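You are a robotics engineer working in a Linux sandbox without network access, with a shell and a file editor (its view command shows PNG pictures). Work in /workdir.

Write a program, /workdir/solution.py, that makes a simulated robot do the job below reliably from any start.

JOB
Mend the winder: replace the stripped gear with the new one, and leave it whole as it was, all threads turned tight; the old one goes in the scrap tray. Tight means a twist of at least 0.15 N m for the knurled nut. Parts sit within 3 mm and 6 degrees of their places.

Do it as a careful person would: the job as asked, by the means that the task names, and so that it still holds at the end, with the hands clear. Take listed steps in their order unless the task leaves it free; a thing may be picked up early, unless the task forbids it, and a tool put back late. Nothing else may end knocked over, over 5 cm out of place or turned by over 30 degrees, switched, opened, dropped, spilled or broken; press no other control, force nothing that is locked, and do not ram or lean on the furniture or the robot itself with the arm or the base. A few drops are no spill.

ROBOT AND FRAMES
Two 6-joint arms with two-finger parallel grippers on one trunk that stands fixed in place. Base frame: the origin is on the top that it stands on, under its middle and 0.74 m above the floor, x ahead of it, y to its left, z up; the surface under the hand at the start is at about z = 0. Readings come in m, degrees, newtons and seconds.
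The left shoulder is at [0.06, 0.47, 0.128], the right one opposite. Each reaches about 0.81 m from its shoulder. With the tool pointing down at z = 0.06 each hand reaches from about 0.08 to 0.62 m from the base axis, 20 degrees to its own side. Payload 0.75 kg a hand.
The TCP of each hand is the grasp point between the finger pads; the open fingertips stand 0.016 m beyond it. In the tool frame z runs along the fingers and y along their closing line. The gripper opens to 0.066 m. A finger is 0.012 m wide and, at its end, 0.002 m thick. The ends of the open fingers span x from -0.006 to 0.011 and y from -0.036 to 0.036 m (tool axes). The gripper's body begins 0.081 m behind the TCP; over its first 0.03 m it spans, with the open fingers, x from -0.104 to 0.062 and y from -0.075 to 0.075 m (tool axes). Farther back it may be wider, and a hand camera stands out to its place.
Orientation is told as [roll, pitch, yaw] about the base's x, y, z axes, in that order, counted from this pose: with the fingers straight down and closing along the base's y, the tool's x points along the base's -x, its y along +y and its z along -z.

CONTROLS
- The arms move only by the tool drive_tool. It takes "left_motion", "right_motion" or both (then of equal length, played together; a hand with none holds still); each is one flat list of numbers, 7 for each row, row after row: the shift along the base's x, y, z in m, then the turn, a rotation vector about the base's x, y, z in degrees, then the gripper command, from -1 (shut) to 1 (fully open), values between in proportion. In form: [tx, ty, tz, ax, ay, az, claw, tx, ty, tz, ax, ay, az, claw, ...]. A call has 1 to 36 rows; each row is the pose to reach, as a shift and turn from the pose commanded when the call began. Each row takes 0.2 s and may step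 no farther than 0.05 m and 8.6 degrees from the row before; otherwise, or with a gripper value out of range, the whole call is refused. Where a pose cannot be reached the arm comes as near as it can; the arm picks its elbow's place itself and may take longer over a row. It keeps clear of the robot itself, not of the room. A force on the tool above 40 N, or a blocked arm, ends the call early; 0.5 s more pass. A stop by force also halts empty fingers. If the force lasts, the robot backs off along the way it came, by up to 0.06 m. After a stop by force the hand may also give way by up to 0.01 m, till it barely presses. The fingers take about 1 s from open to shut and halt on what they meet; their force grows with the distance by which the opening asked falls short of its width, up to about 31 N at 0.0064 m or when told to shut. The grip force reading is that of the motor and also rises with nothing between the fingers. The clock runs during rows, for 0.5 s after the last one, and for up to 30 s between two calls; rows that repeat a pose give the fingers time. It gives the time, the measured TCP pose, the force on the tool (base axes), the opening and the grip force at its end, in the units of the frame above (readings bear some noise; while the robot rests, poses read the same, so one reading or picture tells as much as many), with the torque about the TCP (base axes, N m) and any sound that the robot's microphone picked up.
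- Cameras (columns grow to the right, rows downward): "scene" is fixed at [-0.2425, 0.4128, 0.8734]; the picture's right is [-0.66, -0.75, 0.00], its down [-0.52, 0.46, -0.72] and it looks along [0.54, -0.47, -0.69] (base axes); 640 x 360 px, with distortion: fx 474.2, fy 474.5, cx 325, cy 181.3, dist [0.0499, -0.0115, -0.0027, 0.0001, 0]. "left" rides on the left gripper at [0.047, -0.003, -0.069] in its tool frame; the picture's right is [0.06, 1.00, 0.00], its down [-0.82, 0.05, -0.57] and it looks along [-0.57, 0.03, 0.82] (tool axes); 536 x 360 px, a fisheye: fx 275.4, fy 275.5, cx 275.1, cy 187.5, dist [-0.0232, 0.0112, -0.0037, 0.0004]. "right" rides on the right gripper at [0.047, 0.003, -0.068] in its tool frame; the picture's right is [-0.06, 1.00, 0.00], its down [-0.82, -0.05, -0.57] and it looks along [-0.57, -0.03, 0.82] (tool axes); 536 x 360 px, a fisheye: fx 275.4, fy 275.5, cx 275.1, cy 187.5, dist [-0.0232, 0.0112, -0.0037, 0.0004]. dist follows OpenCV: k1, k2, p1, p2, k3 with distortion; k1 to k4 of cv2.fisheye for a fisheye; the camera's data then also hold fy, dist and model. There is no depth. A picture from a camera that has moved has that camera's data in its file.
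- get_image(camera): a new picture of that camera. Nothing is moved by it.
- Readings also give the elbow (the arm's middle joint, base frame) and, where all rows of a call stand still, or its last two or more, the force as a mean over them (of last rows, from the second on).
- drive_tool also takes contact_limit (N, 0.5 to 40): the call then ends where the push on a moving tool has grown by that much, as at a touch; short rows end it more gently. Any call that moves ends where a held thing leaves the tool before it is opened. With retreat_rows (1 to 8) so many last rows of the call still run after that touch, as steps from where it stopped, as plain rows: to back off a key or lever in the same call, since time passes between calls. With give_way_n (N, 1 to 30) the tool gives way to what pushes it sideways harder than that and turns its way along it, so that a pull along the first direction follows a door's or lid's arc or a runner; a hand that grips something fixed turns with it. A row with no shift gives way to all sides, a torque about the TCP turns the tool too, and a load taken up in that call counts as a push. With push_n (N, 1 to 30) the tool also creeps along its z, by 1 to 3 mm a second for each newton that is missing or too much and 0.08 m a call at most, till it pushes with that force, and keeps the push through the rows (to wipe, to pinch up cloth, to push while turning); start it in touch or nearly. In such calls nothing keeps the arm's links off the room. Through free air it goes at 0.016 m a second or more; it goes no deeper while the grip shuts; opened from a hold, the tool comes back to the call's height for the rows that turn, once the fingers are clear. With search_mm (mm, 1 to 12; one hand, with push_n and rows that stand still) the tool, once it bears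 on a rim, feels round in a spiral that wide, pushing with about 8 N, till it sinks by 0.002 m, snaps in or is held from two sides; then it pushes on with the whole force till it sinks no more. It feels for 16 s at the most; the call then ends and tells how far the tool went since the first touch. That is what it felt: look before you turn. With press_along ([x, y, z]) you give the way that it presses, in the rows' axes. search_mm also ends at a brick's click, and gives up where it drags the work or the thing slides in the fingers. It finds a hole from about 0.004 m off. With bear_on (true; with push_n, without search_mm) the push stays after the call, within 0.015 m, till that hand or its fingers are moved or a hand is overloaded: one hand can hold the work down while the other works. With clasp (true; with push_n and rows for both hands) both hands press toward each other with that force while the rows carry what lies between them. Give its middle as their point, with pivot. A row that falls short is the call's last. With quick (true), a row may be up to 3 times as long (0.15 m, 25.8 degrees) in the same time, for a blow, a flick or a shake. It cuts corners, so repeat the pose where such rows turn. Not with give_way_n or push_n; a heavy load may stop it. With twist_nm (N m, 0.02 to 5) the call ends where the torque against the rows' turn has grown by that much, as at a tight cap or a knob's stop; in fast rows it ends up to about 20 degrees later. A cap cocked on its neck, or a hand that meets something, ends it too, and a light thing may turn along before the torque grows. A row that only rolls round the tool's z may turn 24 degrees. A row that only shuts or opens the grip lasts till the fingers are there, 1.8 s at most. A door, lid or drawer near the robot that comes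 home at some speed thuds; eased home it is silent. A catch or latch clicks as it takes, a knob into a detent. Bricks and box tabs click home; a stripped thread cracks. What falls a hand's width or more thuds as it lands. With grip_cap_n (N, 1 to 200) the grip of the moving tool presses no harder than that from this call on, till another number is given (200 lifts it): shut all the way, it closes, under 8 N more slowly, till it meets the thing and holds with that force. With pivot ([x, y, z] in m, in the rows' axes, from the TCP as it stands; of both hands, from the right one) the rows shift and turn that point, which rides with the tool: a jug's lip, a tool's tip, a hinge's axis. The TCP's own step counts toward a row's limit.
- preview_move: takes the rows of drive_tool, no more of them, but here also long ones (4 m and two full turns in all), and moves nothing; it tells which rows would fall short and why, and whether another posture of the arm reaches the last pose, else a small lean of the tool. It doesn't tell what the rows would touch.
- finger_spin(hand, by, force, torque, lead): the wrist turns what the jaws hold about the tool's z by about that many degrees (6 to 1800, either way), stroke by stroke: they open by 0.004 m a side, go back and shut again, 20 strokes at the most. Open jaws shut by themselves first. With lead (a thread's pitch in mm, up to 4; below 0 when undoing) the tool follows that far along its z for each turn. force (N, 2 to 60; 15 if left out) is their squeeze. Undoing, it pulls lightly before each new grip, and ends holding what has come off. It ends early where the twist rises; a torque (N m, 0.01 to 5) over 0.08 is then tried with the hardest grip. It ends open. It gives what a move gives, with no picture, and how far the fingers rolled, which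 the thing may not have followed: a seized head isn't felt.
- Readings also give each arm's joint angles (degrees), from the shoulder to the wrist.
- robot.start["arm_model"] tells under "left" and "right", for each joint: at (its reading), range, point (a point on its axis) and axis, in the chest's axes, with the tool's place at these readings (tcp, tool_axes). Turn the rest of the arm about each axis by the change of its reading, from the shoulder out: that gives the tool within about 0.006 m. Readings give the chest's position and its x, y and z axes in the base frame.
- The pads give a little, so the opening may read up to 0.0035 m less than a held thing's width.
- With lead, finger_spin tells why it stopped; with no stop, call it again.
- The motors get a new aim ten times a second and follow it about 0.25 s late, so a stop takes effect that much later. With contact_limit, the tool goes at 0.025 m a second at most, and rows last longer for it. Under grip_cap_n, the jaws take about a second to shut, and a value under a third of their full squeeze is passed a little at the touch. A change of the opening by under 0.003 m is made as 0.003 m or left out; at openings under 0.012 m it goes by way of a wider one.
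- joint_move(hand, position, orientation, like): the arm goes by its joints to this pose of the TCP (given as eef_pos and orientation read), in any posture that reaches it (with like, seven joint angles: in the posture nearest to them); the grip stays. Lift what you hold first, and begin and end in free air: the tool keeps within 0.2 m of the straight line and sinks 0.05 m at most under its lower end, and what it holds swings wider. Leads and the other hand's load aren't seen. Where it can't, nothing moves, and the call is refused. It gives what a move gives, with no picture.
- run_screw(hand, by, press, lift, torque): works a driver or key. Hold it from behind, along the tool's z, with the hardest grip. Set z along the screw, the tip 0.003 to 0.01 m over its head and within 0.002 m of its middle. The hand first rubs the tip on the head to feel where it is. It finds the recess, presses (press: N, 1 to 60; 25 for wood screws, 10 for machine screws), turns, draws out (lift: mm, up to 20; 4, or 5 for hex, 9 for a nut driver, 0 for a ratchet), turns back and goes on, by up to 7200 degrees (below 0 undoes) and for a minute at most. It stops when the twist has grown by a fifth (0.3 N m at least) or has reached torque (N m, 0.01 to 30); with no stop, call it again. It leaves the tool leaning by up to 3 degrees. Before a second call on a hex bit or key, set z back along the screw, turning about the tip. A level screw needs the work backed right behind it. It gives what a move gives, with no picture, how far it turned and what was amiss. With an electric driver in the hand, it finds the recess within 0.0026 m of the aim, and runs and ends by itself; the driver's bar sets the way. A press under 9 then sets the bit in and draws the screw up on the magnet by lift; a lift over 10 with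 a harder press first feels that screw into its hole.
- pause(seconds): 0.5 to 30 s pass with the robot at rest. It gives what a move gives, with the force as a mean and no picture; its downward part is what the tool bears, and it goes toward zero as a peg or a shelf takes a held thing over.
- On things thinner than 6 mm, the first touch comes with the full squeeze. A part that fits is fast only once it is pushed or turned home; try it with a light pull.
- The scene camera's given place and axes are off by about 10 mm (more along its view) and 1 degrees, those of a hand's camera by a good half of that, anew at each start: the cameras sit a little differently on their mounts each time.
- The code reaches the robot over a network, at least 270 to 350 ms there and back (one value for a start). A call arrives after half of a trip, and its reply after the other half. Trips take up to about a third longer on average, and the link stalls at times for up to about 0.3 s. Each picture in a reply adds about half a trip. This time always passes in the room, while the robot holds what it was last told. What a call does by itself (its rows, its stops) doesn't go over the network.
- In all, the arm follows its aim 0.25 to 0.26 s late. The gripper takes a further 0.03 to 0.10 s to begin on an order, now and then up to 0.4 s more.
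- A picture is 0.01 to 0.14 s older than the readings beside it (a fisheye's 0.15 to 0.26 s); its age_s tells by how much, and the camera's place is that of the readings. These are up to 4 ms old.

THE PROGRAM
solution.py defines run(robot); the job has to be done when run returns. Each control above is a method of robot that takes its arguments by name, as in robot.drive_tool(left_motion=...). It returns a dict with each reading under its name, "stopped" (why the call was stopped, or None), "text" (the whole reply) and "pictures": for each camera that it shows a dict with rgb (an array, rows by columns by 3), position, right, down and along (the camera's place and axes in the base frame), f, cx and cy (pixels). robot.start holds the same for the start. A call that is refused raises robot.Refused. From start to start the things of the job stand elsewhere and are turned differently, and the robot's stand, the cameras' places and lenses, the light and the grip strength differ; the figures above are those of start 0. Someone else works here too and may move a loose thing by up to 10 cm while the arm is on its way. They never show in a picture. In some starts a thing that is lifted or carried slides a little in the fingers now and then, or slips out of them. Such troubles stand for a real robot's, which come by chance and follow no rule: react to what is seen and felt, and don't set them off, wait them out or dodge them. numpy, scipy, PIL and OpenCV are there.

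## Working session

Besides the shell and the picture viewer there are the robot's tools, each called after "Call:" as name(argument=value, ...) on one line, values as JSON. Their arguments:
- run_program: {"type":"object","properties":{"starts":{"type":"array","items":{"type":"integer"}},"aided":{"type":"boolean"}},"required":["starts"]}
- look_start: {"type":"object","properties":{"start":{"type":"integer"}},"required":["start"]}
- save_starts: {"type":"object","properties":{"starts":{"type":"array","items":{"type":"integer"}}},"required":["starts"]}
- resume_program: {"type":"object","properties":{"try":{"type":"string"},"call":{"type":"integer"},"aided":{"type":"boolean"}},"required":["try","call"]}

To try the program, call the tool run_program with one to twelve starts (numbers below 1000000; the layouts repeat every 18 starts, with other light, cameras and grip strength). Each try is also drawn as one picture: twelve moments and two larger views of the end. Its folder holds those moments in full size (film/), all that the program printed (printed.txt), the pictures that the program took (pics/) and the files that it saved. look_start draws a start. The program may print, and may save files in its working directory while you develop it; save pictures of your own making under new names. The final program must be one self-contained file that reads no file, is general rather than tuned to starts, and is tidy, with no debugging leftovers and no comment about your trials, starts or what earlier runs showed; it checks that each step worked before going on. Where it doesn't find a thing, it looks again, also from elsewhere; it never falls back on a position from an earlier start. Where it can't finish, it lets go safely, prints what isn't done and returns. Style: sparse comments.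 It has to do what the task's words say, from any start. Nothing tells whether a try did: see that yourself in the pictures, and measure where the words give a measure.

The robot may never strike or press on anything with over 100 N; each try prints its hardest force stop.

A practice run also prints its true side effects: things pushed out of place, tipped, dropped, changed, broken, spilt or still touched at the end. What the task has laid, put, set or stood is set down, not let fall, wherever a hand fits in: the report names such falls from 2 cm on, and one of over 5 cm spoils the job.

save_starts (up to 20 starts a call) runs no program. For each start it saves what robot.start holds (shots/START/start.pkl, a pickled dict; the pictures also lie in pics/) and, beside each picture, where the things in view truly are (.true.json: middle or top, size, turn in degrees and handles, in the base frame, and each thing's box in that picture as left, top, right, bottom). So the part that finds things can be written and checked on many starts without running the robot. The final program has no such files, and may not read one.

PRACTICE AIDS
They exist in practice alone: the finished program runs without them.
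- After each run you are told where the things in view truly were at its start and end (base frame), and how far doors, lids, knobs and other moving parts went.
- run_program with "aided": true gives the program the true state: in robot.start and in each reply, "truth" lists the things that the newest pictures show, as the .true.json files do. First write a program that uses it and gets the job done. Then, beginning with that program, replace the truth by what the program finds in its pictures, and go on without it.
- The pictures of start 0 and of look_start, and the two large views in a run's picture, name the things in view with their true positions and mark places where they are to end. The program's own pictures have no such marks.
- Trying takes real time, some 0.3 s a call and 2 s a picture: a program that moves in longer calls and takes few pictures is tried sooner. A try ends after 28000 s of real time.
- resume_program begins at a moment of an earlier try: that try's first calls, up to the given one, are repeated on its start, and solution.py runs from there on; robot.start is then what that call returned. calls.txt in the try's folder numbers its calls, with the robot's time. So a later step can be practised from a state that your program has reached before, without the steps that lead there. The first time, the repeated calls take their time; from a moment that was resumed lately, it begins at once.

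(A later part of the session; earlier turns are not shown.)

```bash
cd /workdir; cat src/c_model.py src/d_arm.py
```

```text
# ---------------------------------------------------------------- the parts, in mm; the winder's x runs from crank to cone

def slack(xy, z, tilt, yaw):
    return np.array([xy * MM, xy * MM, z * MM, tilt * DEG, tilt * DEG, yaw * DEG])


FIXED = slack(0, 0, 0, 0)
TEETH, GEAR_FACE = 22, 8 * MM
NEIGHBOURS = ((-55 * MM, 36), (41 * MM, 16))
PAD = np.array([0, 0, 8 * MM])


class Part:
    """
    home: its place on the winder. period: the turn after which it looks the same, 0 if it is round.
    grip: x, height and yaw of the finger pads on it. width: what the closed fingers then read.
    mouths: its heights on the way home at which a shaft, pin, stud or tooth has to enter.
    """

    def __init__(self, name, solids, home=(0, 0, 0), period=0, grip=(0, 0, 0), width=0, mouths=(), rest=np.eye(4)):
        self.name, self.solids, self.period, self.rest = name, solids, period * DEG, rest
        self.home, self.width, self.mouths = pose(np.array(home) * MM), width * MM, np.array(mouths) * MM
        self.grip = flat(grip[0] * MM, 0, grip[1] * MM, grip[2] * DEG)
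        self.cloud = np.vstack([solid.cloud() for solid in solids])
        self.last = None
        self.place(None, None, FIXED)

    def place(self, parent, T, loose):
        """parent carries the part (None is the table); loose is how far T may be off, in the parent's axes."""
        self.parent, self.T, self.slack = parent, T, loose


def tray(colour, x0, x1, y, foot, floor, top, wall):
    walls = [((x0, -y), (x1, wall - y)), ((x0, y - wall), (x1, y)), ((x0, -y), (x0 + wall, y)), ((x1 - wall, -y), (x1, y))]
    return [Box(colour, (x0, -y, foot), (x1, y, floor), edges=False)] + [Box(colour, (*a, foot), (*b, top)) for a, b in walls]


def make_parts():
    body = [Box(SLATE, (-134.4, -59.6, 3.5), (134.4, 59.6, 17.2)), *tray(CREAM, -120, 90, 51.5, 17.2, 18, 44, 3),
            Round(GREY, -55, 0, 18, 26, 36, edges=False), Round(GREY, -55, 0, 20, 43.5, 11.8), Round(GREY, -55, 0, 20, 78.5, 6.7),
            Round(GREY, 41, 0, 18, 26, 16, edges=False), Round(GREY, 41, 0, 20, 43, 9.5), Round(GREY, 41, 0, 20, 70, 5.8),
            Round(STEEL, 3, 0, 10, 41, 3), Round(STEEL, 115, 30, 17, 98, 1.5, edges=False),
            Box(STEEL, (113, 20, 98), (117, 40, 117), edges=False)]
    for x, y in ((77, -33), (-106, 33)):
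        body += [Round(CREAM, x, y, 10, 43.9, 7), Round(STEEL, x, y, 40, 61, 3)]
    cover = [Box(CREAM, (-105, -51.5, 0), (105, 51.5, 4.9)), Box(CREAM, (4.5, -29.6, 3), (15.3, 29.6, 21))]
    crank = [Round(RED, 0, 0, 0, 22, 11.8), Box(RED, (-49, -6.9, 14), (0, 6.9, 20)), Round(WOOD, -49.2, 0, 20.5, 51, 8.7)]
    cone = [Round(GREEN, 0, 0, 0, 15, 12, edges=False), Round(GREEN, 0, 0, 15, 18, 29.9), Round(GREEN, 0, 0, 18, 94, 19.8, 14.5)]

    def nut(name, x, y):
        return Part(name, [Round(GOLD, 0, 0, 0, 13.8, 13.1)], (x, y, 49), 0, (0, 11, 0), 24.4, [61])

    def gear(name, colour):
        solids = [Round(colour, 0, 0, 0, 8, 22, edges=False), Round(colour, 0, 0, 8, 25, 9), Bore(colour, 0, 0, 25, 4.5)]
        return Part(name, solids, (3, 0, 18), 0, (0, 19, 0), 16.6, [70, 41, 26])

    parts = [
        Part("winder", body, period=360),
        Part("cone", cone, (41, 0, 56), 0, (0, 61, 0), 33.6, [70]),
        Part("crank", crank, (-55, 0, 64), 360, (0, 11, 180), 22.7, [78.5],
             flat(-12 * MM) @ pitched(-19 * DEG) @ flat(12 * MM)),
        nut("cone nut", 77, -33),
        nut("crank nut", -106, 33),
        Part("cover", cover, (-15, 0, 44), 360, (9.9, 16, 90), 11.2, [78.5, 70, 61]),
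        gear("old gear", ORANGE),
        gear("new gear", WHITE),
        Part("scrap tray", tray(RED, -65, 65, 55, 0, 4, 35, 4), period=180),
        Part("spares tray", tray(BLUE, -60, 60, 60, 0, 4, 14, 4), period=90)]
    return parts


# ---------------------------------------------------------------- arms

JOINTS = [0, 1, 3, 4, 5, 6]
OPEN = 0.066


def read_pose(reply, side):
    R = Rotation.from_euler("xyz", reply[side + "_orientation"], degrees=True).as_matrix()
    return pose(reply[side + "_eef_pos"], R @ TOOL_DOWN)


class Arm:
    """One arm. Its joints read q and truly stand at q + bias; they are told aim, which is q + sag + lead."""

    def __init__(self, robot, side):
        self.robot, self.side = robot, side
        start = robot.start
        model, chest = start["arm_model"][side], np.array(start["chest position"])
        self.signs = np.r_[np.ones(5), np.sign(np.dot(model["axis"][6], model["tool_axes"][2]))]
        self.zero = np.array(model["at"])[JOINTS] * DEG * self.signs
        self.points = np.array(model["point"])[JOINTS] + chest
        self.axes = unit(np.array(model["axis"])[JOINTS]) * self.signs[:, None]
        u, _, vt = np.linalg.svd(np.array(model["tool_axes"]).T)
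        self.tool = pose(model["tcp"] + chest, u @ vt)
        self.shoulder = self.points[1]
        self.length = norm(self.points[2] - self.points[1]) + norm(self.points[4] - self.points[2])
        self.wrist = norm(self.tool[:3, 3] - self.points[4])
        self.bias, self.sag = np.zeros(6), np.array([0, -0.5, -0.5, 0, -0.1, 0]) * DEG
        self.take(start)
        read = read_pose(start, side)
        self.reckon(hand_pose(ORIGIN, np.round(hand_yaw(read) / (5 * DEG)) * 5 * DEG))
        self.mount = inv(read) @ View(start["pictures"][side]).told
        self.seen_at, self.opening, self.white = self.q, self.gap, None
        self.rest = hand_pose((0.3, 0.95 * self.shoulder[1], 0.28), 0)

    def chain(self, q):
        T, points, axes = np.eye(4), [], []
        for p, a, angle in zip(self.points, self.axes, q - self.zero):
            points.append(apply(T, p))
            axes.append(T[:3, :3] @ a)
            R = turn(a * angle)
            T = T @ pose(p - R @ p, R)
        return T @ self.tool, np.array(points), np.array(axes)

    def forward(self, q):
        return self.chain(q)[0]

    def jacobian(self, q):
        T, points, axes = self.chain(q)
        return T, np.vstack([np.cross(axes, T[:3, 3] - points).T, axes.T])

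    def solve(self, goal, q):
        for _ in range(25):
            T, J = self.jacobian(q)
            step = np.linalg.solve(J.T @ J + 2e-5 * np.eye(6), J.T @ gap_between(goal, T))
            q = q + step * min(1, 0.3 / max(norm(step), 1e-9))
            if norm(step) < 1e-4:
                break
        return q

    def take(self, reply):
        """Note a reply's readings; the pose is read more finely than the joints, so it refines them."""
        side, self.reply = self.side, reply
        q = np.array(reply[side + "_joint angles"])[JOINTS] * DEG * self.signs
        T, J = self.jacobian(q)
        w = 1 / np.array([0.1 * MM] * 3 + [0.06 * DEG] * 3) ** 2
        error = gap_between(read_pose(reply, side), T)
        self.q = q + np.linalg.solve((J.T * w) @ J + np.eye(6) / (0.08 * DEG) ** 2, (J.T * w) @ error)
        self.gap = reply[side + "_finger_gap"]
        self.borne = reply.get(side + "_mean force", reply[side + "_wrist_force"])[2]

    def reckon(self, turned):
        """Where the command lies after a call that moved it by itself: it keeps its turn and is slack."""
        self.command = pose(self.forward(self.q + self.sag)[:3, 3], turned[:3, :3])
        self.aim = self.solve(self.command, self.q + self.sag)

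    @property
    def hand(self):
        return self.forward(self.q + self.bias)

    @property
    def lead(self):
        return self.aim - self.q - self.sag

    def wrist_at(self, T):
        return T[:3, 3] - self.wrist * T[:3, 2]

    def spare_reach(self, T):
        return self.length - norm(self.wrist_at(T) - self.shoulder)

    def within_reach(self, T, margin):
        out = self.wrist_at(T) - self.shoulder
        most = np.sqrt((self.length - margin) ** 2 - out[2] ** 2)
        return shifted(T, out * LEVEL * min(0, most / norm(out[:2]) - 1))

    def leaning(self, T, most, margin=7 * MM):
        """The pose, with the fingers pointing outward as far as it takes to reach it."""
        pad, bearing = apply(T, PAD), self.bearing(T[:3, 3])
        for lean in np.arange(0, most + 1e-6, 0.25 * DEG):
            hinge = flat(*pad, bearing)
            leant = hinge @ pitched(-lean) @ inv(hinge) @ T
            if self.spare_reach(leant) > margin:
                break
        return leant

    def bearing(self, p):
        return np.arctan2(p[1] - self.shoulder[1], p[0] - self.shoulder[0])

    def roll_at(self, T):
        return wrap(self.bearing(T[:3, 3]) - hand_yaw(T))

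    def friction(self, q):
        """How far each joint trails its command while it moves; the shoulder's share grows with its load."""
        out = norm((self.chain(q)[1][4] - self.shoulder)[:2])
        return np.array([0.17, 0.05 + 1.5 * out, 0.45, 0.13, 0.14, 0.28]) * DEG

    def drive(self, rows, **options):
        """rows: shifts and turns from the present command, each with an opening. False if a twist ended it."""
        motion = [round(float(v), 5) for d, gap in rows for v in (*d[:3], *d[3:] / DEG, 2 * gap / OPEN - 1)]
        self.take(self.robot.drive_tool(**{self.side + "_motion": motion}, **options))
        self.opening, self.command = rows[-1][1], nudged(self.command, rows[-1][0])
        why = self.reply["stopped"]
        if why:
            self.reckon(self.forward(self.q + self.sag))
            if "twist_nm" not in options:
                raise Setback(why)
        return not why

    def send(self, aims, opening=None):
        """Drive through joint commands, a row for each or more where one would be too long."""
        opening, poses = min(OPEN, self.opening if opening is None else opening), [self.command]
        for aim in aims:
            last = poses[-1]
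            d = gap_between(self.forward(aim), last)
            n = int(np.ceil(max(norm(d[:3]) / 0.048, norm(d[3:]) / (8.4 * DEG), 1e-6)))
            poses += [nudged(last, d * k / n) for k in range(1, n + 1)]
        self.aim = aims[-1]
        while len(poses) > 1:
            steps = [gap_between(T, self.command) for T in poses[1:37]]
            n = next((k for k, d in enumerate(steps) if norm(d[3:]) > 170 * DEG), len(steps))
            self.drive([(d, opening) for d in steps[:n]])
            poses = poses[n:]

    def run(self, path, free=True, opening=None):
        """Take the joints through a path of readings, with their commands set ahead by the friction."""
        start = q = self.q
        lead, aims = self.lead.clip(-self.friction(q), self.friction(q)), []
        for goal in path:
            going = np.abs(goal - q) > 0.03 * DEG
            lead = np.where(going, np.sign(goal - q) * self.friction(goal), lead)
            q = np.where(going, goal, q)
            aims.append(q + lead + self.sag)
        self.send(aims, opening)
        if free:
            slipped = np.abs(np.vstack([path, self.q]) - start).max(0) > 0.4 * DEG
            band = 2.5 * self.friction(q)
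            self.sag = self.aim - self.q - np.where(slipped, lead, self.lead.clip(-band, band))

    def move(self, *goals, pace=0.03, **options):
        """Along straight lines through the goals."""
        path, T, q = [], self.hand, self.q + self.bias
        for goal in goals:
            d = gap_between(goal, T)
            n = int(np.ceil(max(norm(d[:3]) / pace, norm(d[3:]) / (7.5 * DEG), 1e-6)))
            for k in range(1, n + 1):
                q = self.solve(self.within_reach(nudged(T, d * k / n), 0.001), q)
                path.append(q - self.bias)
            T = goal
        self.run(path + path[-1:] * 2, **options)

    def between(self, start, goal, pace):
        """Even steps from pose to pose, turning the way that keeps the wrist's roll in its range."""
        yaws = hand_yaw(start), hand_yaw(goal)
        sweep = wrap(self.bearing(goal[:3, 3]) - self.bearing(start[:3, 3])) - self.roll_at(goal) + self.roll_at(start)
        tilts = [rotvec(T @ inv(hand_pose(ORIGIN, yaw))) for T, yaw in zip((start, goal), yaws)]
        shift, tip = goal[:3, 3] - start[:3, 3], tilts[1] - tilts[0]
        n = int(np.ceil(max(norm(shift) / pace, norm(tip + UP * sweep) / (7.2 * DEG), 1e-6)))
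        return [nudged(hand_pose(start[:3, 3] + t * shift, yaws[0] + t * sweep), np.r_[ORIGIN, tilts[0] + t * tip])
                for t in np.linspace(0, 1, n + 1)]

    def cloud(self, opening):
        """Points on the underside of the fingers, the camera and the gripper's body, in the tool frame."""
        y = opening / MM / 2
        points = [(x, side * out, z) for x in (-8, 8) for side in (-1, 1)
                  for out, z in ((y, 16), (y + 12, -22), (y + 40, -45))]
        points += [(x, y, -55) for x in (30, 65) for y in (-18, 18)]
        points += [(x, y, -81) for x in range(-100, 61, 32) for y in (-60, -20, 20, 60)]
        return np.array(points) * MM

    def by_wrist(self, goal, point, level=0.0):
        """The goal, tipped a little about a point of the hand so that the stiff big joints need not turn back."""
        pivot, wrist = apply(goal, point), self.wrist_at(self.hand)
        stem = self.wrist_at(goal) - pivot
        if norm((wrist - pivot - stem) * LEVEL) > 3.5 * MM:
            return goal
        new = (wrist - pivot) * LEVEL
        new[2] = np.sqrt(stem @ stem - new @ new)
        R = turn(np.cross(unit(stem), unit(new)))
        rise = wrist[2] - pivot[2] - new[2]
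        return pose(pivot + R @ (goal[:3, 3] - pivot) + UP * rise * (abs(rise) < level), R @ goal[:3, :3])

    def glide(self, goal, point=ORIGIN, pace=0.008, **options):
        return self.move(self.by_wrist(goal, point), pace=pace, **options)

    def settle(self, goal, point=ORIGIN, close=0.7 * MM, level=2 * MM, tries=3):
        """Edge up to a nearby pose. A joint sticks on a very short step, so it takes a run-up for one."""
        for left in range(tries, -1, -1):
            miss, twist = apply(goal, point) - apply(self.hand, point), gap_between(goal, self.hand)[3:]
            if norm(miss[:2]) < close and abs(miss[2]) < level and norm(twist * [1, 1, 2]) < 1.3 * DEG:
                return True
            if left:
                step = self.solve(self.by_wrist(goal, point, level), self.q + self.bias) - self.q - self.bias
                step[np.abs(step) < np.array([0.05, 0.05, 0.05, 0.06, 0.06, 0.15]) * DEG] = 0
                back = np.where(np.abs(step) < 0.45 * DEG, -0.45 * DEG * np.sign(step), 0)
                self.run([self.q + back] * (2 if back.any() else 0) + [self.q + step] * 3)
        return False

    def jaws(self, opening):
        self.send([self.aim], opening)

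    def relax(self):
        self.send([self.q + self.sag] * 2)

    def roll(self, *steps, pace=23 * DEG, **options):
        """Steps about and along the wrist's own axis: each a reading for its roll, an opening and a depth."""
        axis, rows, last = self.command[:3, 2], [], self.aim[5]
        for angle, opening, depth in steps:
            n = max(1, int(np.ceil(abs(angle - last) / pace)))
            rows += [(np.r_[axis * depth, axis * (a - self.aim[5])], opening) for a in np.linspace(last, angle, n + 1)[1:]]
            last = angle
        done = self.drive(rows, **options)
        if done:
            self.aim = self.solve(self.command, np.r_[self.aim[:5], last])
        return done

    def spin(self, **options):
        self.take(self.robot.finger_spin(hand=self.side, **options))
        self.reckon(self.command @ flat(yaw=hand_yaw(self.command) - hand_yaw(self.forward(self.q + self.sag))))
        self.opening = self.gap
        return self.reply["text"]
```

```bash
cd /workdir; cat src/e_world.py
```

```text
# ---------------------------------------------------------------- what is where

TIP = pose((0, 0, 0.014))
NEAR, WIDE = (8, 5, 3, 2.5), (14, 10, 7, 5, 3, 2.5)


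class Table:
    """Which cells of the table top the cameras have seen bare."""

    cell = 5 * MM
    grid = lattice((-0.1, -0.7), (0.7, 0.7), cell)

    def __init__(self):
        self.bare, self.taken = np.zeros((2, *self.grid.shape[:2]), bool)

    def note(self, view, cam, scene):
        light = view.raw[..., 2]
        plain = (view.misfit(TABLE, view.raw) < 12) & (np.abs(light - cv2.medianBlur(light, 5)) < 0.04)
        plain &= cv2.morphologyEx(light, cv2.MORPH_GRADIENT, np.ones((3, 3))) < 0.13
        plain, seen = view.tones_at(cam, self.grid, cv2.blur(plain.astype(np.float32), (3, 3)))
        ways = apply(inv(cam), self.grid)
        seen = ndimage.binary_erosion(seen, iterations=2) & (np.linalg.norm(ways, axis=2) < 1.6 * cam[2, 3])
        seen &= cast(cam, unit(ways.reshape(-1, 3)), scene)[1].reshape(seen.shape) == TABLE
        self.bare |= seen & (plain > 0.5)
        self.taken |= seen & (plain < 0.5)

    def cells(self, points):
        index = np.round((points[..., :2] - self.grid[0, 0, :2]) / self.cell).astype(int)
        return tuple(np.moveaxis(index.clip(0, np.array(self.bare.shape) - 1), -1, 0))

    def heights(self, clouds, margin):
        """The height of whatever stands within the margin of each cell; what was not seen bare counts as low clutter."""
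        top = np.where(self.bare & ~self.taken, -1.0, 0.04)
        for cloud in clouds:
            np.maximum.at(top, self.cells(cloud), cloud[:, 2])
        return ndimage.maximum_filter(top, 2 * round(margin / self.cell) + 1)


class World:
    """Keeps the arms' joint errors and the parts' poses in step with the hand cameras' pictures."""

    def __init__(self, robot):
        self.robot, self.table = robot, Table()
        self.arms = self.left, self.right = Arm(robot, "left"), Arm(robot, "right")
        self.parts = make_parts()
        (self.winder, self.cone, self.crank, self.cone_nut, self.crank_nut, self.cover,
         self.old, self.new, self.scrap, self.spares) = self.parts
        self.nuts = self.cone_nut, self.crank_nut
        for part in self.parts[1:7]:
            part.place(self.winder, part.home, slack(0, 0.5, 0, 2) if part is self.crank else FIXED)
        # Covariance of each arm's joint and camera errors, and of the winder's x, y and yaw.
        one = np.r_[np.array([1.5, 1.5, 1.5, 2.5, 3, 2.5]) * DEG, 0.7 * MM, 0.7 * MM, 0.5 * DEG, 0.5 * DEG]
        self.doubt = np.diag(np.r_[one, one, 0, 0, 0] ** 2)

    def where(self, thing):
        if thing is None:
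            return np.eye(4)
        return thing.hand if isinstance(thing, Arm) else self.where(thing.parent) @ thing.T

    def hand_over(self, part, parent, loose):
        part.place(parent, inv(self.where(parent)) @ self.where(part), loose * [1, 1, 1, 1, 1, bool(part.period)])

    def known(self, *without):
        return [part for part in self.parts if part.T is not None and part not in without and part.parent not in without
                and (part.parent is not self.winder or self.winder.T is not None)]

    def scene(self, *without):
        return [(self.where(part), part.solids) for part in self.known(*without)]

    def clouds(self, *without):
        return [apply(self.where(part), part.cloud) for part in self.known(*without)]

    def held(self, arm):
        return next((part for part in self.parts if part.parent is arm), None)

    def jolt(self, shift=2 * MM, twist=1 * DEG):
        """The winder stands loose and may have moved by about this much."""
        self.doubt[20:, 20:] += np.diag([shift, shift, twist]) ** 2

    def picture(self, arm):
        view = View(self.robot.get_image(camera=arm.side)["pictures"][arm.side], arm.white)
        if arm.white is None:
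            mount = find_mount(view, arm.mount, arm.gap)
            if mount is None:
                raise Setback(f"the {arm.side} camera does not show its fingers clearly")
            arm.mount = mount
        hide_fingers(view, arm.mount, arm.gap)
        if arm.white is None:
            view.white = arm.white = view.table_tone(arm.hand @ arm.mount)
        return view

    def fit(self, arm, view, wanted, reaches):
        """Fit arm, winder and loose parts to a picture. Gives each part's share of edges found, and a way to keep the fit."""
        known, own = self.known(), slice(0, 6) if arm is self.left else slice(10, 16)
        loose = [part for part in wanted if part.slack.any()]
        prior = np.diag(np.concatenate([np.zeros(23)] + [part.slack[part.slack > 0] for part in loose]) ** 2)
        prior[:23, :23] = self.doubt
        prior[own, own] += np.eye(6) * (0.08 * DEG + min(0.012 * np.abs(arm.q - arm.seen_at)[:3].sum(), 0.5 * DEG)) ** 2
        prior[20:23, 20:23] += np.diag([0.2 * MM, 0.2 * MM, 0.1 * DEG]) ** 2
        information = np.linalg.inv(prior)
        arms_before, before = [(a.bias, a.mount) for a in self.arms], {part: part.T for part in known}

        def put(x):
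            for a, (bias, mount), y in zip(self.arms, arms_before, (x[:10], x[10:20])):
                a.bias = bias + y[:6]
                a.mount = nudged(TIP, np.r_[y[6:8], 0, y[8:10], 0]) @ inv(TIP) @ mount
            self.winder.T, k = nudged(before[self.winder], np.r_[x[20:22], 0, 0, 0, x[22]]), 23
            for part in loose:
                d, free = np.zeros(6), part.slack > 0
                d[free], k = x[k:k + free.sum()], k + free.sum()
                part.T = nudged(before[part], d)
            return arm.hand @ arm.mount, [self.where(part) for part in known]

        def keep():
            put(x)
            if shares.get(self.winder, 0):
                self.doubt, arm.seen_at = np.linalg.inv(H)[:23, :23], arm.q

        x = np.zeros(len(prior))
        for reach in reaches:
            edges = Edges(view, put(x)[0], self.scene(), [known.index(part) for part in wanted], reach)
            x, H = robust_step(lambda y: edges.offsets(view, *put(y)), x, information, 0.25 * reach, edges.found)
        good = edges.found & (np.abs(edges.offsets(view, *put(x))) < 1.2)
        put(0 * x)
        shares = {}
        for part in wanted:
            mine = np.isin(edges.owner, [i for i, p in enumerate(known) if part in (p, p.parent)])
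            if mine.sum() >= 10:
                shares[part] = good[mine].mean()
        self.sight = view, edges, shares
        return shares, keep

    def look(self, arm, view, *parts, reaches=None):
        """Bring the scene in line with a picture; gives the parts that it shows where they were expected."""
        reaches = reaches or (WIDE if np.abs(arm.q - arm.seen_at).max() > 15 * DEG else NEAR)
        wanted = [part for part in self.known() if part in (self.winder, *parts) or part.parent in (self.winder, arm)]
        while wanted:
            shares, keep = self.fit(arm, view, wanted, reaches)
            astray = [part for part, share in shares.items() if share < 0.5]
            if not astray:
                keep()
                return {part for part in shares} | {gear for gear in {self.old, self.new} & set(parts)
                                                    if self.find_teeth(arm, view, gear)}
            wanted = [part for part in wanted if part not in astray and part.parent not in astray]
        return set()

    def find_teeth(self, arm, view, gear):
        face = pose(UP * GEAR_FACE)
        T, clear = tooth_phase(view, arm.hand @ arm.mount, self.where(gear) @ face, TEETH, self.scene(), 2 * MM)
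        if clear > 0.025:
            gear.T = inv(self.where(gear.parent)) @ T @ inv(face)
        return clear > 0.025

    def search(self, arm, view, part, span):
        """Seek a part anywhere within the span of its last place, or of the camera if it has none."""
        cam, before, doubt = arm.hand @ arm.mount, (part.parent, part.T, part.slack), self.doubt.copy()
        centre = cam[:3, 3] if part.T is None else self.where(part)[:3, 3]
        thing = [(np.eye(4), part.solids)] + [(p.T, p.solids) for p in self.parts if p.parent is part]
        T, fit = Search(view, cam, self.scene(part), thing, centre, span).best([(part.rest, part.period)])
        if fit < 0.12:
            return False
        if part is self.winder:
            part.T = T
            self.jolt(0.05, 10 * DEG)
        else:
            part.place(None, T, slack(6, 0.5, 0.5, 6 * bool(part.period)))
        if part not in self.look(arm, view, part, reaches=WIDE) and (fit < 0.5 or part is self.winder):
            part.place(*before)
            self.doubt = doubt
            return False
        return True
```

```bash
cd /workdir; cat src/f_job.py src/g_run.py src/dev.py
```

```text
# ---------------------------------------------------------------- moving about

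LOOKOUTS = [(0.18, 0.12, 0), (0.36, 0.28, 0), (0.20, 0.36, 0), (0.30, 0.12, -60), (0.26, 0.20, -130), (0.40, 0.42, 0)]
SWING = 160 * DEG
NUT_OPENING = 37 * MM
TWIST = 0.24


class Job(World):
    def __init__(self, robot):
        super().__init__(robot)
        self.busy = set(self.arms)

    def use(self, arm):
        for other in self.busy - {arm}:
            self.withdraw(other)
        self.busy.add(arm)

    def withdraw(self, arm):
        self.travel(arm, arm.rest, OPEN)
        self.busy.discard(arm)

    def overlap(self, points, heights):
        """How far the deepest of the points lies under the top of things."""
        return (heights[self.table.cells(points)] - points[..., 2]).max(-1)

    def travel(self, arm, goal, opening=None):
        """Over to a pose, no higher than it takes to clear what lies on the way."""
        part = self.held(arm)
        points = arm.cloud(max(arm.gap, opening or 0))
        if part:
            points = np.vstack([points, apply(part.T, part.cloud)])
        heights = np.maximum(self.table.heights(self.clouds(arm), 25 * MM), 0)
        pace = 0.025 if part else 0.04
        way = arm.between(arm.hand, goal, pace)
        levels = np.array([T[2, 3] for T in way])
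        needed = levels + [self.overlap(apply(T, points), heights) + 18 * MM for T in way]
        needed = np.maximum(ndimage.maximum_filter1d(needed, 3), levels)
        needed = np.minimum(np.maximum.accumulate(needed), np.maximum.accumulate(needed[::-1])[::-1])
        way = [arm.within_reach(raised(T, z - T[2, 3]), 4 * MM) for T, z in zip(way, needed)]
        if opening is not None and needed[0] > levels[0] + 2 * MM and opening > arm.gap + 3 * MM:
            arm.move(way[0])
        arm.move(*way[int(needed[0] < levels[0] + 2 * MM):], *[goal] * int(needed[-1] > levels[-1]), pace=1.2 * pace, opening=opening)

    def lower(self, arm, goal, enough, push=8.0, steps=5):
        """Down to the goal and on, till the hand is at the height that is enough (True) or bears on something."""
        for k in range(steps):
            target = raised(goal, -3 * MM * k)
            arm.glide(target, pace=5 * MM, free=False)
            if arm.hand[2, 3] < enough:
                return True
            if arm.borne > push and arm.hand[2, 3] > target[2, 3] + 1.5 * MM:
                break
        return False

    # ------------------------------------------------------------ finding

    def lookout(self, arm, x, y, yaw):
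        side = np.sign(arm.shoulder[1])
        return hand_pose((x, side * y, 0.3), side * yaw * DEG)

    def survey(self, arm, things, views):
        """Look over one side of the table: the camera's place, the winder, that side's things and its bare room."""
        self.use(arm)
        things, steady = [self.winder, *things], False
        for n, spot in enumerate(LOOKOUTS):
            if n >= views and not things:
                return
            self.travel(arm, self.lookout(arm, *spot), OPEN)
            try:
                view = self.picture(arm)
            except Setback:
                continue
            if steady:
                self.look(arm, view)
            for part in list(things):
                if (steady or part is self.winder) and self.search(arm, view, part, 0.3):
                    things.remove(part)
                    steady = True
            if steady:
                self.table.note(view, arm.hand @ arm.mount, self.scene())
        if self.winder in things:
            raise Trouble(f"the {arm.side} hand's camera did not find the winder")

    def see(self, arm, part, mounted=False):
        """Look at a part, and at the winder if the part is on it or meant for it; if either has moved, seek it nearby."""
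        view = self.picture(arm)
        seen = self.look(arm, view, part)
        if (mounted or part.parent is self.winder) and self.winder not in seen:
            if not self.search(arm, view, self.winder, 0.12):
                return False
            seen = self.look(arm, view, part)
        if part in seen or part.parent is self.winder:
            return True
        if part.parent is not arm:
            return self.search(arm, view, part, 0.12)
        usual, part.slack = part.slack, 4 * part.slack
        seen, part.slack = self.look(arm, view, part, reaches=(20, 16) + WIDE), usual
        return part in seen

    def find(self, part):
        """Seek a part that is not where it was: from over its last place first, then from all the lookouts."""
        part = self.winder if part.parent is self.winder else part
        last = part.last if part.T is None else self.where(part)[:3, 3]
        arms = sorted(self.arms, key=lambda a: a not in self.busy)
        spots = [(arm, self.lookout(arm, *spot), 0.45) for arm in arms for spot in LOOKOUTS]
        if last is not None:
            arm = arms[0]
            near = [hand_pose(last * LEVEL + UP * 0.22, arm.bearing(last) + yaw * DEG) for yaw in (0, 110, -110)]
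            spots = [(arm, arm.within_reach(shifted(T, T[:3, 0] * 0.02), 0.03), 0.2) for T in near] + spots
        for arm, T, span in spots:
            self.use(arm)
            self.travel(arm, T, OPEN)
            view = self.picture(arm)
            self.look(arm, view)
            if self.search(arm, view, part, span):
                return
        raise Trouble(f"the {part.name} is nowhere to be seen")

    # ------------------------------------------------------------ picking up

    def arm_for(self, part, goal):
        """The arm with the more reach to spare where the part is and where it goes; the right one if both have enough."""
        def spare(arm):
            ends = [arm.leaning(self.grasp(part, T), 30 * DEG if part is self.new else 4 * DEG, 0.03)
                    for T in (self.where(part), goal) if T is not None]
            return min(0.05, *map(arm.spare_reach, ends)) + 2 * MM * (arm is self.right)

        arm = max(self.arms, key=spare)
        if spare(arm) < 4 * MM:
            raise Trouble(f"the {part.name} is out of reach")
        return arm

    def grasp(self, part, T, yaw=0.0, lean=0.0):
        return T @ part.grip @ flat(yaw=yaw) @ pitched(-lean) @ pose(R=TOOL_DOWN) @ pose(-PAD)

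    def choose_grip(self, arm, part, opening):
        """The hand's pose on the part: clear of other things, and with the wrist near the middle of its roll."""
        T, lean = self.where(part), 0.0
        if part.period:
            return self.grasp(part, np.eye(4))
        outward = arm.bearing(T[:3, 3]) - yaw_of(T)
        if part is self.new:
            over_pin = self.grasp(part, self.winder.T @ raised(part.home, 0.04))
            lean = np.pi - tilt_of(arm.leaning(over_pin, 30 * DEG, 0.025))
        if part.parent is self.winder:
            yaw = outward - SWING if part in self.nuts else np.pi + yaw_of(self.winder.T) - yaw_of(T)
            return self.grasp(part, np.eye(4), yaw, lean)
        heights, points = self.table.heights(self.clouds(part), 10 * MM), arm.cloud(opening)[4:]

        def cost(turned):
            return 0.01 * abs(turned) + max(0, self.overlap(apply(self.grasp(part, T, outward + turned, lean), points), heights))

        return self.grasp(part, np.eye(4), outward + min(np.arange(-135, 136, 15) * DEG, key=cost), lean)

    def approach(self, part, goal):
        """Bring an open hand round a part, wherever it is now."""
        opening = min(OPEN, part.width + (18 * MM if part is not self.cone else 24 * MM))
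        hover = part.cloud[:, 2].max() - part.grip[2, 3] + 26 * MM
        for _ in range(7):
            if part.T is None:
                self.find(part)
            arm = self.arm_for(part, goal)
            self.use(arm)
            grip = self.choose_grip(arm, part, opening)

            def target():
                return arm.leaning(self.where(part) @ grip, 4 * DEG)

            planned = target()
            self.travel(arm, arm.within_reach(raised(planned, hover), 4 * MM), opening)
            if not self.see(arm, part):
                self.find(part)
            elif is_near(target(), planned, 15 * MM, 15 * DEG):
                planned = target()
                arm.move(arm.within_reach(raised(planned, 0.75 * hover), 4 * MM), planned, pace=0.012)
                if self.see(arm, part) and is_near(target(), planned, 6 * MM, 10 * DEG):
                    arm.settle(target(), PAD)
                    return arm, target
                arm.move(raised(arm.hand, hover))
        raise Trouble(f"the hand did not get round the {part.name}")

    def take(self, part, goal):
        arm, target = self.approach(part, goal)
        mounted = part.parent is self.winder
        if mounted and part in self.nuts:
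            self.undo(arm, part, target)
        arm.jaws(0)
        if abs(arm.gap - part.width) > 2.5 * MM:
            arm.jaws(min(OPEN, arm.gap + 20 * MM))
            raise Setback(f"the fingers missed the {part.name}")
        self.jolt()
        self.hand_over(part, arm, slack(1.5, 1.5, 1 if part in self.nuts else 2, 2))
        self.see(arm, part)
        rise = max(part.mouths) + 8 * MM - self.where(part)[2, 3] if mounted else 20 * MM
        arm.glide(arm.leaning(raised(arm.hand, rise), 4 * DEG, 3 * MM), free=False)
        if not self.see(arm, part):
            raise Setback(f"the {part.name} did not come along")
        return arm

    # ------------------------------------------------------------ setting down

    def choose_spot(self, arm, part, also_taken=()):
        """A bare place near the winder to lay a part, in easy reach and with room for the hand."""
        clouds = self.clouds(part, arm, *[p for p in (self.cone, self.crank) if p.parent is self.winder]) + list(also_taken)
        room = ndimage.distance_transform_edt(self.table.heights(clouds, 10 * MM) < 0) * self.table.cell
        heights = self.table.heights(clouds, 15 * MM)
        home, spots = self.winder.T @ part.home, self.table.grid[::3, ::3].reshape(-1, 3)
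        spots = spots[room[self.table.cells(spots)] > 0]
        outline = np.vstack([part.cloud, apply(part.grip, Round(0, 0, 0, 0, 1, 30).cloud())])
        choices = []
        for yaw in np.arange(-180, 180, 30) * DEG if part.period else [0]:
            lying = flat(yaw=yaw_of(home) + yaw) @ part.rest
            clear = room[self.table.cells(spots[:, None] + apply(lying, outline))].min(1)
            out = np.linalg.norm((spots + self.grasp(part, lying)[:3, 3] - arm.shoulder)[:, :2], axis=1)
            cost = (np.linalg.norm(spots - home[:3, 3], axis=1) + 8 * np.maximum(35 * MM - clear, 0) + 0.04 * abs(yaw)
                    + 4 * np.maximum(np.abs(out - 0.36) - 0.1, 0))
            choices += [(c, shifted(lying, p)) for c, p in zip(cost[clear > 0], spots[clear > 0])]
        for _, T in sorted(choices, key=lambda choice: choice[0])[:400]:
            G = self.grasp(part, T, 0 if part.period else arm.bearing(T[:3, 3]) - yaw_of(T))
            grip = inv(T) @ G
            way = arm.between(home @ grip, G, 0.03)
            by_pole = min(np.linalg.norm(apply(H @ inv(grip), part.cloud)[:, :2], axis=1).min() for H in way)
            if (arm.spare_reach(G) > 0.03 and abs(arm.roll_at(G)) < 140 * DEG and by_pole > 0.06
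                    and self.overlap(apply(G, arm.cloud(0.045)[4:]), heights) < -5 * MM):
                return T
        raise Trouble(f"there is no room to lay the {part.name}")

    def turned_for(self, arm, part, T, period):
        """The pose, turned by whole periods (any angle for 0) so that the wrist rolls least."""
        yaw = arm.roll_at(T @ inv(part.T))
        return T @ flat(yaw=yaw - wrap(yaw, period) if period else yaw)

    def set_down(self, arm, part, spot):
        """spot gives the part's resting pose; it is asked again after each look."""
        def goal():
            T = spot() if part.period else self.turned_for(arm, part, spot(), 0)
            return T @ inv(part.T)

        self.travel(arm, raised(goal(), 15 * MM))
        self.see(arm, part)
        G = goal()
        self.lower(arm, raised(G, -1 * MM), G[2, 3] - 15 * MM, 7, 7)
        arm.relax()
        lying = self.where(part) @ inv(part.rest)
        level = (spot() @ inv(part.rest))[2, 3]
        part.place(None, flat(*lying[:2, 3], level, yaw_of(lying)) @ part.rest, slack(2, 0.5, 0.7, 3 * bool(part.period)))
        self.let_go(arm, part)

    def let_go(self, arm, part):
        arm.jaws(min(OPEN, arm.gap + 18 * MM))
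        arm.move(arm.within_reach(raised(arm.hand, part.cloud[:, 2].max() - part.grip[2, 3] + 26 * MM), 4 * MM), pace=0.02)
        return self.see(arm, part)

    def park(self, arm, part):
        kept = []
        if self.cover.parent is self.winder:
            kept = [apply(self.choose_spot(self.right, self.cover), self.cover.cloud)]
        spot = self.choose_spot(arm, part, kept)
        self.set_down(arm, part, lambda: spot)

    def discard(self, arm, part):
        self.travel(arm, self.turned_for(arm, part, raised(self.scrap.T, 0.07), 0) @ inv(part.T))
        if not self.see(arm, self.scrap):
            raise Setback("the scrap tray is not where it was")
        self.set_down(arm, part, lambda: flat(*apply(self.scrap.T, UP * 4 * MM)))

    # ------------------------------------------------------------ fitting

    def meshing_yaw(self, arm):
        """The turn of the middle gear that suits its neighbours' teeth as they stand."""
        view = self.picture(arm)
        self.look(arm, view)
        waves = []
        for x, teeth in NEIGHBOURS:
            face = self.winder.T @ flat(x, 0, 26 * MM)
            T, clear = tooth_phase(view, arm.hand @ arm.mount, face, teeth, self.scene(), 1 * MM)
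            waves.append(-clear * np.exp(-1j * teeth * (yaw_of(T) - yaw_of(face))))
        self.waves = waves
        return np.angle(sum(waves)) / TEETH

    def thread_on(self, arm, part):
        """Thread a held part onto its shafts and lower it as far as it goes by itself."""
        seat = part.home
        if not part.period:
            T = self.turned_for(arm, part, self.winder.T @ seat @ flat(yaw=self.mesh * (part is self.new)),
                                2 * np.pi / TEETH if part is self.new else 0)
            seat = inv(self.winder.T) @ T

        def goal(height):
            return arm.leaning(self.winder.T @ raised(seat, height - seat[2, 3]) @ inv(part.T), 4 * DEG, 4 * MM)

        def check():
            if not self.see(arm, part, mounted=True):
                raise Setback(f"the {part.name} or the winder is out of sight")

        self.travel(arm, goal(max(part.mouths) + 14 * MM))
        check()
        for mouth in part.mouths[part is self.new:]:
            for _ in range(5):
                arm.glide(goal(mouth + 3.5 * MM), part.T[:3, 3], free=mouth == part.mouths[0])
                for _ in range(3):
                    check()
                    if arm.settle(goal(mouth + 3.5 * MM), part.T[:3, 3], tries=0):
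                        break
                    arm.settle(goal(mouth + 3.5 * MM), part.T[:3, 3])
                if self.lower(arm, goal(mouth - 5 * MM), goal(mouth - 3 * MM)[2, 3]):
                    break
                self.jolt()
            else:
                arm.glide(goal(max(part.mouths) + 10 * MM), free=False)
                raise Setback(f"the {part.name} does not go on")
        return goal

    def put_on(self, arm, part):
        goal, home = self.thread_on(arm, part), part.home[2, 3]
        if part in self.nuts:
            self.lower(arm, goal(home + 5 * MM), goal(home - 2 * MM)[2, 3], 5, 3)
            arm.relax()
            self.see(arm, part, mounted=True)
            part.place(self.winder, raised(part.home, self.where(part)[2, 3] - home), slack(0.3, 1.5, 0, 0))
            arm.jaws(NUT_OPENING)
            self.tighten(arm, part)
            arm.move(arm.within_reach(raised(arm.hand, 0.03), 4 * MM), pace=0.02)
            return
        push = 30 if part in (self.cone, self.crank) else 7
        self.lower(arm, goal(home - 1 * MM), goal(home - 12 * MM)[2, 3], push, 12)
        self.jolt()
        arm.relax()
        self.hand_over(part, self.winder, slack(1, 2, 1.5, 3))
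        self.let_go(arm, part)

    # ------------------------------------------------------------ nuts

    def risen(self, arm, nut):
        """How high a nut stands over the cover; the open hand is set round it anew."""
        nut.slack = slack(0.3, 1.5, 0, 0)
        self.jolt(1 * MM, 0.5 * DEG)
        self.see(arm, nut)
        height = nut.T[2, 3] - nut.home[2, 3]
        round_it = self.winder.T @ raised(nut.home, min(0.6 * height, 2 * MM))
        G = self.grasp(nut, round_it, hand_yaw(arm.hand) - yaw_of(round_it))
        arm.settle(arm.leaning(G, 4 * DEG), PAD, close=1.3 * MM, level=2 * MM, tries=2)
        return height

    def undo(self, arm, nut, target):
        for stroke in range(14):
            start = arm.aim[5]
            arm.roll((start, 0, 0), (-SWING, 0, 0), (-SWING, 0, 0), (-SWING, NUT_OPENING, 0), *[(SWING, NUT_OPENING, 0)] * 2)
            if self.risen(arm, nut) > 5.5 * MM and stroke >= 7:
                return
        raise Trouble(f"the {nut.name} does not come off")

    def tighten(self, arm, nut):
        for stroke in range(12):
            arm.roll(*[(-SWING, NUT_OPENING, 0)] * 2)
            if self.risen(arm, nut) < 1.5 * MM:
                break
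            start, dip = arm.aim[5], 2 * MM
            turning = arm.roll((start, 0, 0), (start, 0, dip), (SWING, 0, dip), (SWING, 0, 0), twist_nm=0.15)
            arm.jaws(NUT_OPENING)
            if not turning:
                break
        for _ in range(3):
            said = arm.spin(by=720, force=20, torque=TWIST, lead=1)
            self.risen(arm, nut)
            if "twist" in said or "tight" in said:
                break

    # ------------------------------------------------------------ the whole job

    def recover(self, part):
        """After a setback: lay the part aside if it is still held, else note that it has to be sought."""
        arm = part.parent
        if arm in self.arms:
            if arm.gap > 3 * MM:
                self.park(arm, part)
            else:
                part.last = self.where(part)[:3, 3]
                part.place(None, None, FIXED)

    def handle(self, part, put, goal=None):
        for _ in range(4):
            try:
                return put(self.take(part, goal and goal()), part)
            except Setback as setback:
                print(f"{part.name}: {setback}")
                self.recover(part)
        raise Trouble(f"the {part.name} could not be moved")

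    def step_survey(self):
        self.withdraw(self.left)
        self.survey(self.right, [self.scrap], 3)
        self.survey(self.left, [self.spares, self.new], 1)

    def step_scrap(self):
        self.handle(self.old, self.discard, lambda: self.scrap.T)
        self.travel(self.right, hand_pose(apply(self.winder.T, (0, 0, 0.13)), yaw_of(self.winder.T) + np.pi / 2), OPEN)
        self.mesh = self.meshing_yaw(self.right)

    def steps(self):
        off = [self.cone, self.crank, self.cone_nut, self.crank_nut, self.cover]
        steps = [("look over the table", self.step_survey)]
        steps += [(f"take off the {p.name}", lambda p=p: self.handle(p, self.park)) for p in off]
        steps += [("lay the old gear in the scrap tray", self.step_scrap)]
        steps += [(f"fit the {p.name}", lambda p=p: self.handle(p, self.put_on, lambda: self.winder.T @ p.home))
                  for p in [self.new, *off[::-1]]]
        return steps + [("clear the hands", lambda: [self.withdraw(arm) for arm in list(self.busy)])]


def run(robot):
    job = Job(robot)
    steps = job.steps()
    for k, (_, step) in enumerate(steps):
        try:
            step()
        except (Trouble, robot.Refused) as why:
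            print(f"Stopped: {why}. Not done: " + "; ".join(name for name, _ in steps[k:]) + ".")
            return
    print("The winder is mended.")


# ---------------------------------------------------------------- DEV ONLY
import pickle, os, time, sys, traceback, functools
np.set_printoptions(linewidth=200, suppress=True, precision=1)
U = np.array([MM] * 3 + [DEG] * 3)
DEV = dict(out=None, depth=0, robot=None, draw=True)
def say(*a):
    r = DEV['robot']
    if DEV['out']: print('%4d %5.0f ' % (r.n, r.clock) + '  ' * DEV['depth'], *a, file=DEV['out'], flush=True)
class Spy:
    def __init__(s, robot):
        s.r = robot; s.start = robot.start; s.Refused = robot.Refused; s.n = 0; s.log = []; s.clock = robot.start.get('clock', 0)
        s.truth = robot.start.get('truth'); s.winder = None
    def __getattr__(s, name):
        f = getattr(s.r, name)
        def call(**k):
            try: r = f(**k)
            except s.Refused as e:
                say('REFUSED', name, e); raise
            s.n += 1
            s.truth = r.get('truth', s.truth); s.clock = r.get('clock', s.clock)
            s.log.append((s.n, name, k, {a: b for a, b in r.items() if a != 'pictures'}))
            extra = [l for l in r['text'].split('\n') if not l.startswith(('left_', 'right_', 'chest', 'clock', 'taken', 'left joints', 'right joints'))]
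            if extra or r.get('stopped'): say('!!', name, {a: b for a, b in k.items() if 'motion' not in a}, extra, r.get('stopped') or '')
            return r
        return call
def draw_sight(w, name):
    view, e, x = w.sight; sc = 2
    im = cv2.resize(view.rgb.astype(np.uint8)[..., ::-1], None, fx=sc, fy=sc, interpolation=cv2.INTER_CUBIC).copy()
    cs, _ = cv2.findContours(cv2.resize(view.free, None, fx=sc, fy=sc), cv2.RETR_LIST, cv2.CHAIN_APPROX_SIMPLE); cv2.drawContours(im, cs, -1, (160, 80, 0))
    for p, a, o in zip(e.uv, e.aim, e.found):
        cv2.circle(im, tuple(np.round((p + .5) * sc - .5).astype(int)), 1, (255, 0, 255) if not o else (0, 255, 0) if norm(a - p) < 1 else (0, 0, 255), -1)
    cv2.imwrite(name, im, [cv2.IMWRITE_JPEG_QUALITY, 90])
class Keep(pickle.Pickler):
    def reducer_override(s, o):
        if isinstance(o, (View, Edges)): return (int, ())
        return NotImplemented
    def persistent_id(s, o): return 'robot' if isinstance(o, Spy) else None
def register():
    import types
    m = sys.modules.setdefault('sol', types.ModuleType('sol'))
    for n, c in list(globals().items()):
        if isinstance(c, type) and c.__module__ in ('<run_path>', '__main__', 'sol', 'solution'):
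            c.__module__ = 'sol'; setattr(m, n, c)
def save(obj, name):
    register()
    with open(name, 'wb') as f: Keep(f).dump(obj)
def load(name, robot):
    class Un(pickle.Unpickler):
        def persistent_load(s, p): return robot
        def find_class(s, m, n): return globals()[n] if m == 'sol' else super().find_class(m, n)
    with open(name, 'rb') as f: return Un(f).load()
TRUE = {'winder': 'yarn winder', 'cone': 'winding cone', 'crank': 'winder crank', 'cone nut': 'knurled nut', 'crank nut': 'knurled nut', 'cover': 'gear cover',
        'old gear': 'stripped gear', 'new gear': 'new gear', 'scrap tray': 'scrap tray', 'spares tray': 'blue spares tray'}
def vs_truth(w, part, truth=None):
    r = DEV['robot']; truth = truth or r.truth
    if not truth or part.T is None or w.winder.T is None: return ''
    for t in truth:
        if t['name'] == 'yarn winder' and r: r.winder = t
    tw = r.winder if r else next((t for t in truth if t['name'] == 'yarn winder'), None)
    c = apply(w.where(part), (part.cloud.min(0) + part.cloud.max(0)) / 2)
    ts = [t for t in truth if t['name'] == TRUE[part.name] and 'yaw' in t]
    if not ts or not tw: return '(no truth)'
    t = min(ts, key=lambda t: norm(np.array(t['centre']) - c))
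    W = flat(*tw['centre'][:2], 0, tw['yaw'] * DEG)
    if part is w.winder: return 'abs err %s yaw %.1f true %s %.0f' % ((c - t['centre'])[:2] / MM, wrap(yaw_of(part.T) - t['yaw'] * DEG) / DEG, np.array(t['centre'][:2]) / MM, t['yaw'])
    a, b = apply(inv(w.winder.T), c), apply(inv(W), t['centre'])
    per = part.period or (2 * np.pi / TEETH if 'gear' in part.name else 2 * np.pi)
    return 'true %s yaw %.0f tilt %s | err %s yaw %.1f tilt %.1f' % (b / MM, wrap((t['yaw'] - tw['yaw']) * DEG) / DEG, t['tilt'], (a - b) / MM,
        wrap(yaw_of(w.where(part)) - yaw_of(w.winder.T) - (t['yaw'] - tw['yaw']) * DEG, per) / DEG, tilt_of(w.where(part)) / DEG)
def brief(v):
    if isinstance(v, Part): return v.name
    if isinstance(v, Arm): return v.side
    if isinstance(v, np.ndarray): return '%s/%.0f' % (v[:3, 3] / MM, yaw_of(v) / DEG if v[2, 2] > 0 else hand_yaw(v) / DEG) if v.shape == (4, 4) else ''
    if isinstance(v, (set, list, tuple)): return '[' + ','.join(map(brief, v)) + ']'
    if isinstance(v, float): return '%.4g' % v
    if isinstance(v, (str, int, bool, np.bool_)) or v is None: return str(v)
    return ''
def state(a):
    return 'hand %s lean %.1f j7 %.0f Fz %.1f gap %.1f' % (brief(a.hand), 180 - tilt_of(a.hand) / DEG, a.q[5] / DEG, a.borne, a.gap / MM)
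def trace(cls, name, after=None, enter=True):
    f = getattr(cls, name)
    @functools.wraps(f)
    def g(self, *a, **k):
        head = name + ' ' + ' '.join(filter(None, map(brief, a)))
        if enter: say(head)
        DEV['depth'] += 1
        try: r = f(self, *a, **k)
        except Trouble as e:
            say('RAISED in', name, e); raise
        finally: DEV['depth'] -= 1
        if after: say(('' if enter else head), '->', brief(r), after(self, r, *a, **k))
        return r
    setattr(cls, name, g)
def after_look(w, r, arm, view, *parts, **k):
    if not getattr(w, 'sight', None): return ''
    if DEV['draw']: draw_sight(w, 's%04d.jpg' % DEV['robot'].n)
    text = ' '.join('%s %.2f' % (p.name, s) for p, s in w.sight[2].items() if p in parts or p is w.winder or p.parent is arm or s < .7)
    return text + ''.join('\n' + ' ' * 22 + p.name + ': ' + vs_truth(w, p) for p in (parts or [w.winder]) if vs_truth(w, p))
def after_picture(w, r, arm):
    save(w, 'c%04d.pkl' % DEV['robot'].n); return state(arm)
def watch():
    for n in 'take approach park discard put_on thread_on set_down let_go undo tighten find recover survey withdraw'.split():
        if hasattr(Job, n): trace(Job, n)
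    trace(World, 'picture', after_picture, False)
    trace(World, 'look', after_look, False)
    trace(World, 'search', lambda w, r, arm, view, part, *a, **k: vs_truth(w, part))
    trace(Search, 'best', lambda s, r, *a: '', False)
    trace(Job, 'travel', lambda w, r, arm, *a, **k: state(arm), False)
    trace(Job, 'lower', lambda w, r, arm, *a, **k: state(arm), False)
    trace(Job, 'risen', lambda *a, **k: '', False)
    trace(Job, 'choose_spot', lambda *a, **k: '', False)
    trace(Job, 'meshing_yaw', lambda w, r, arm: str([(round(abs(v), 3), round(np.angle(v) / DEG)) for v in w.waves]), False)
    trace(Arm, 'settle', lambda a, r, goal, point=ORIGIN, **k: 'miss %s' % ((apply(goal, point) - apply(a.hand, point)) / MM), False)
    trace(Arm, 'jaws', lambda a, r, *x: state(a), False)
    trace(Arm, 'spin', lambda a, r, **k: state(a), False)
    f = globals()['tooth_phase']
    def tp(view, cam, T, teeth, *a):
        r = f(view, cam, T, teeth, *a); say('teeth', teeth, 'clear %.3f' % r[1], 'shift', (inv(T) @ r[0])[:2, 3] / MM, 'turn %.1f' % (yaw_of(inv(T) @ r[0]) / DEG)); return r
    globals()['tooth_phase'] = tp
plain_run, plain_steps = run, Job.steps
FIRST, LAST, RESUME = 0, 99, None
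def dev_steps(job):
    def wrapped(k, name, step):
        def go():
            say('=====', k, name); save(job, 'step%02d.pkl' % k); step()
        return name, go
    return [wrapped(k, *s) for k, s in enumerate(plain_steps(job)) if FIRST <= k <= LAST]
def run(robot):
    global Job
    robot = DEV['robot'] = Spy(robot); DEV['out'] = open('dev.txt', 'w'); watch(); Job.steps = dev_steps
    real, t0 = Job, time.process_time()
    try:
        if RESUME:
            job = load(RESUME, robot); robot.n = job.dev_n if hasattr(job, 'dev_n') else 0
            Job = lambda robot: job
        plain_run(robot)
    except Exception:
        say(traceback.format_exc()); print(traceback.format_exc()[-400:])
    finally:
        Job = real; say('END cpu %.0f' % (time.process_time() - t0)); save(robot.log, 'log.pkl')
```

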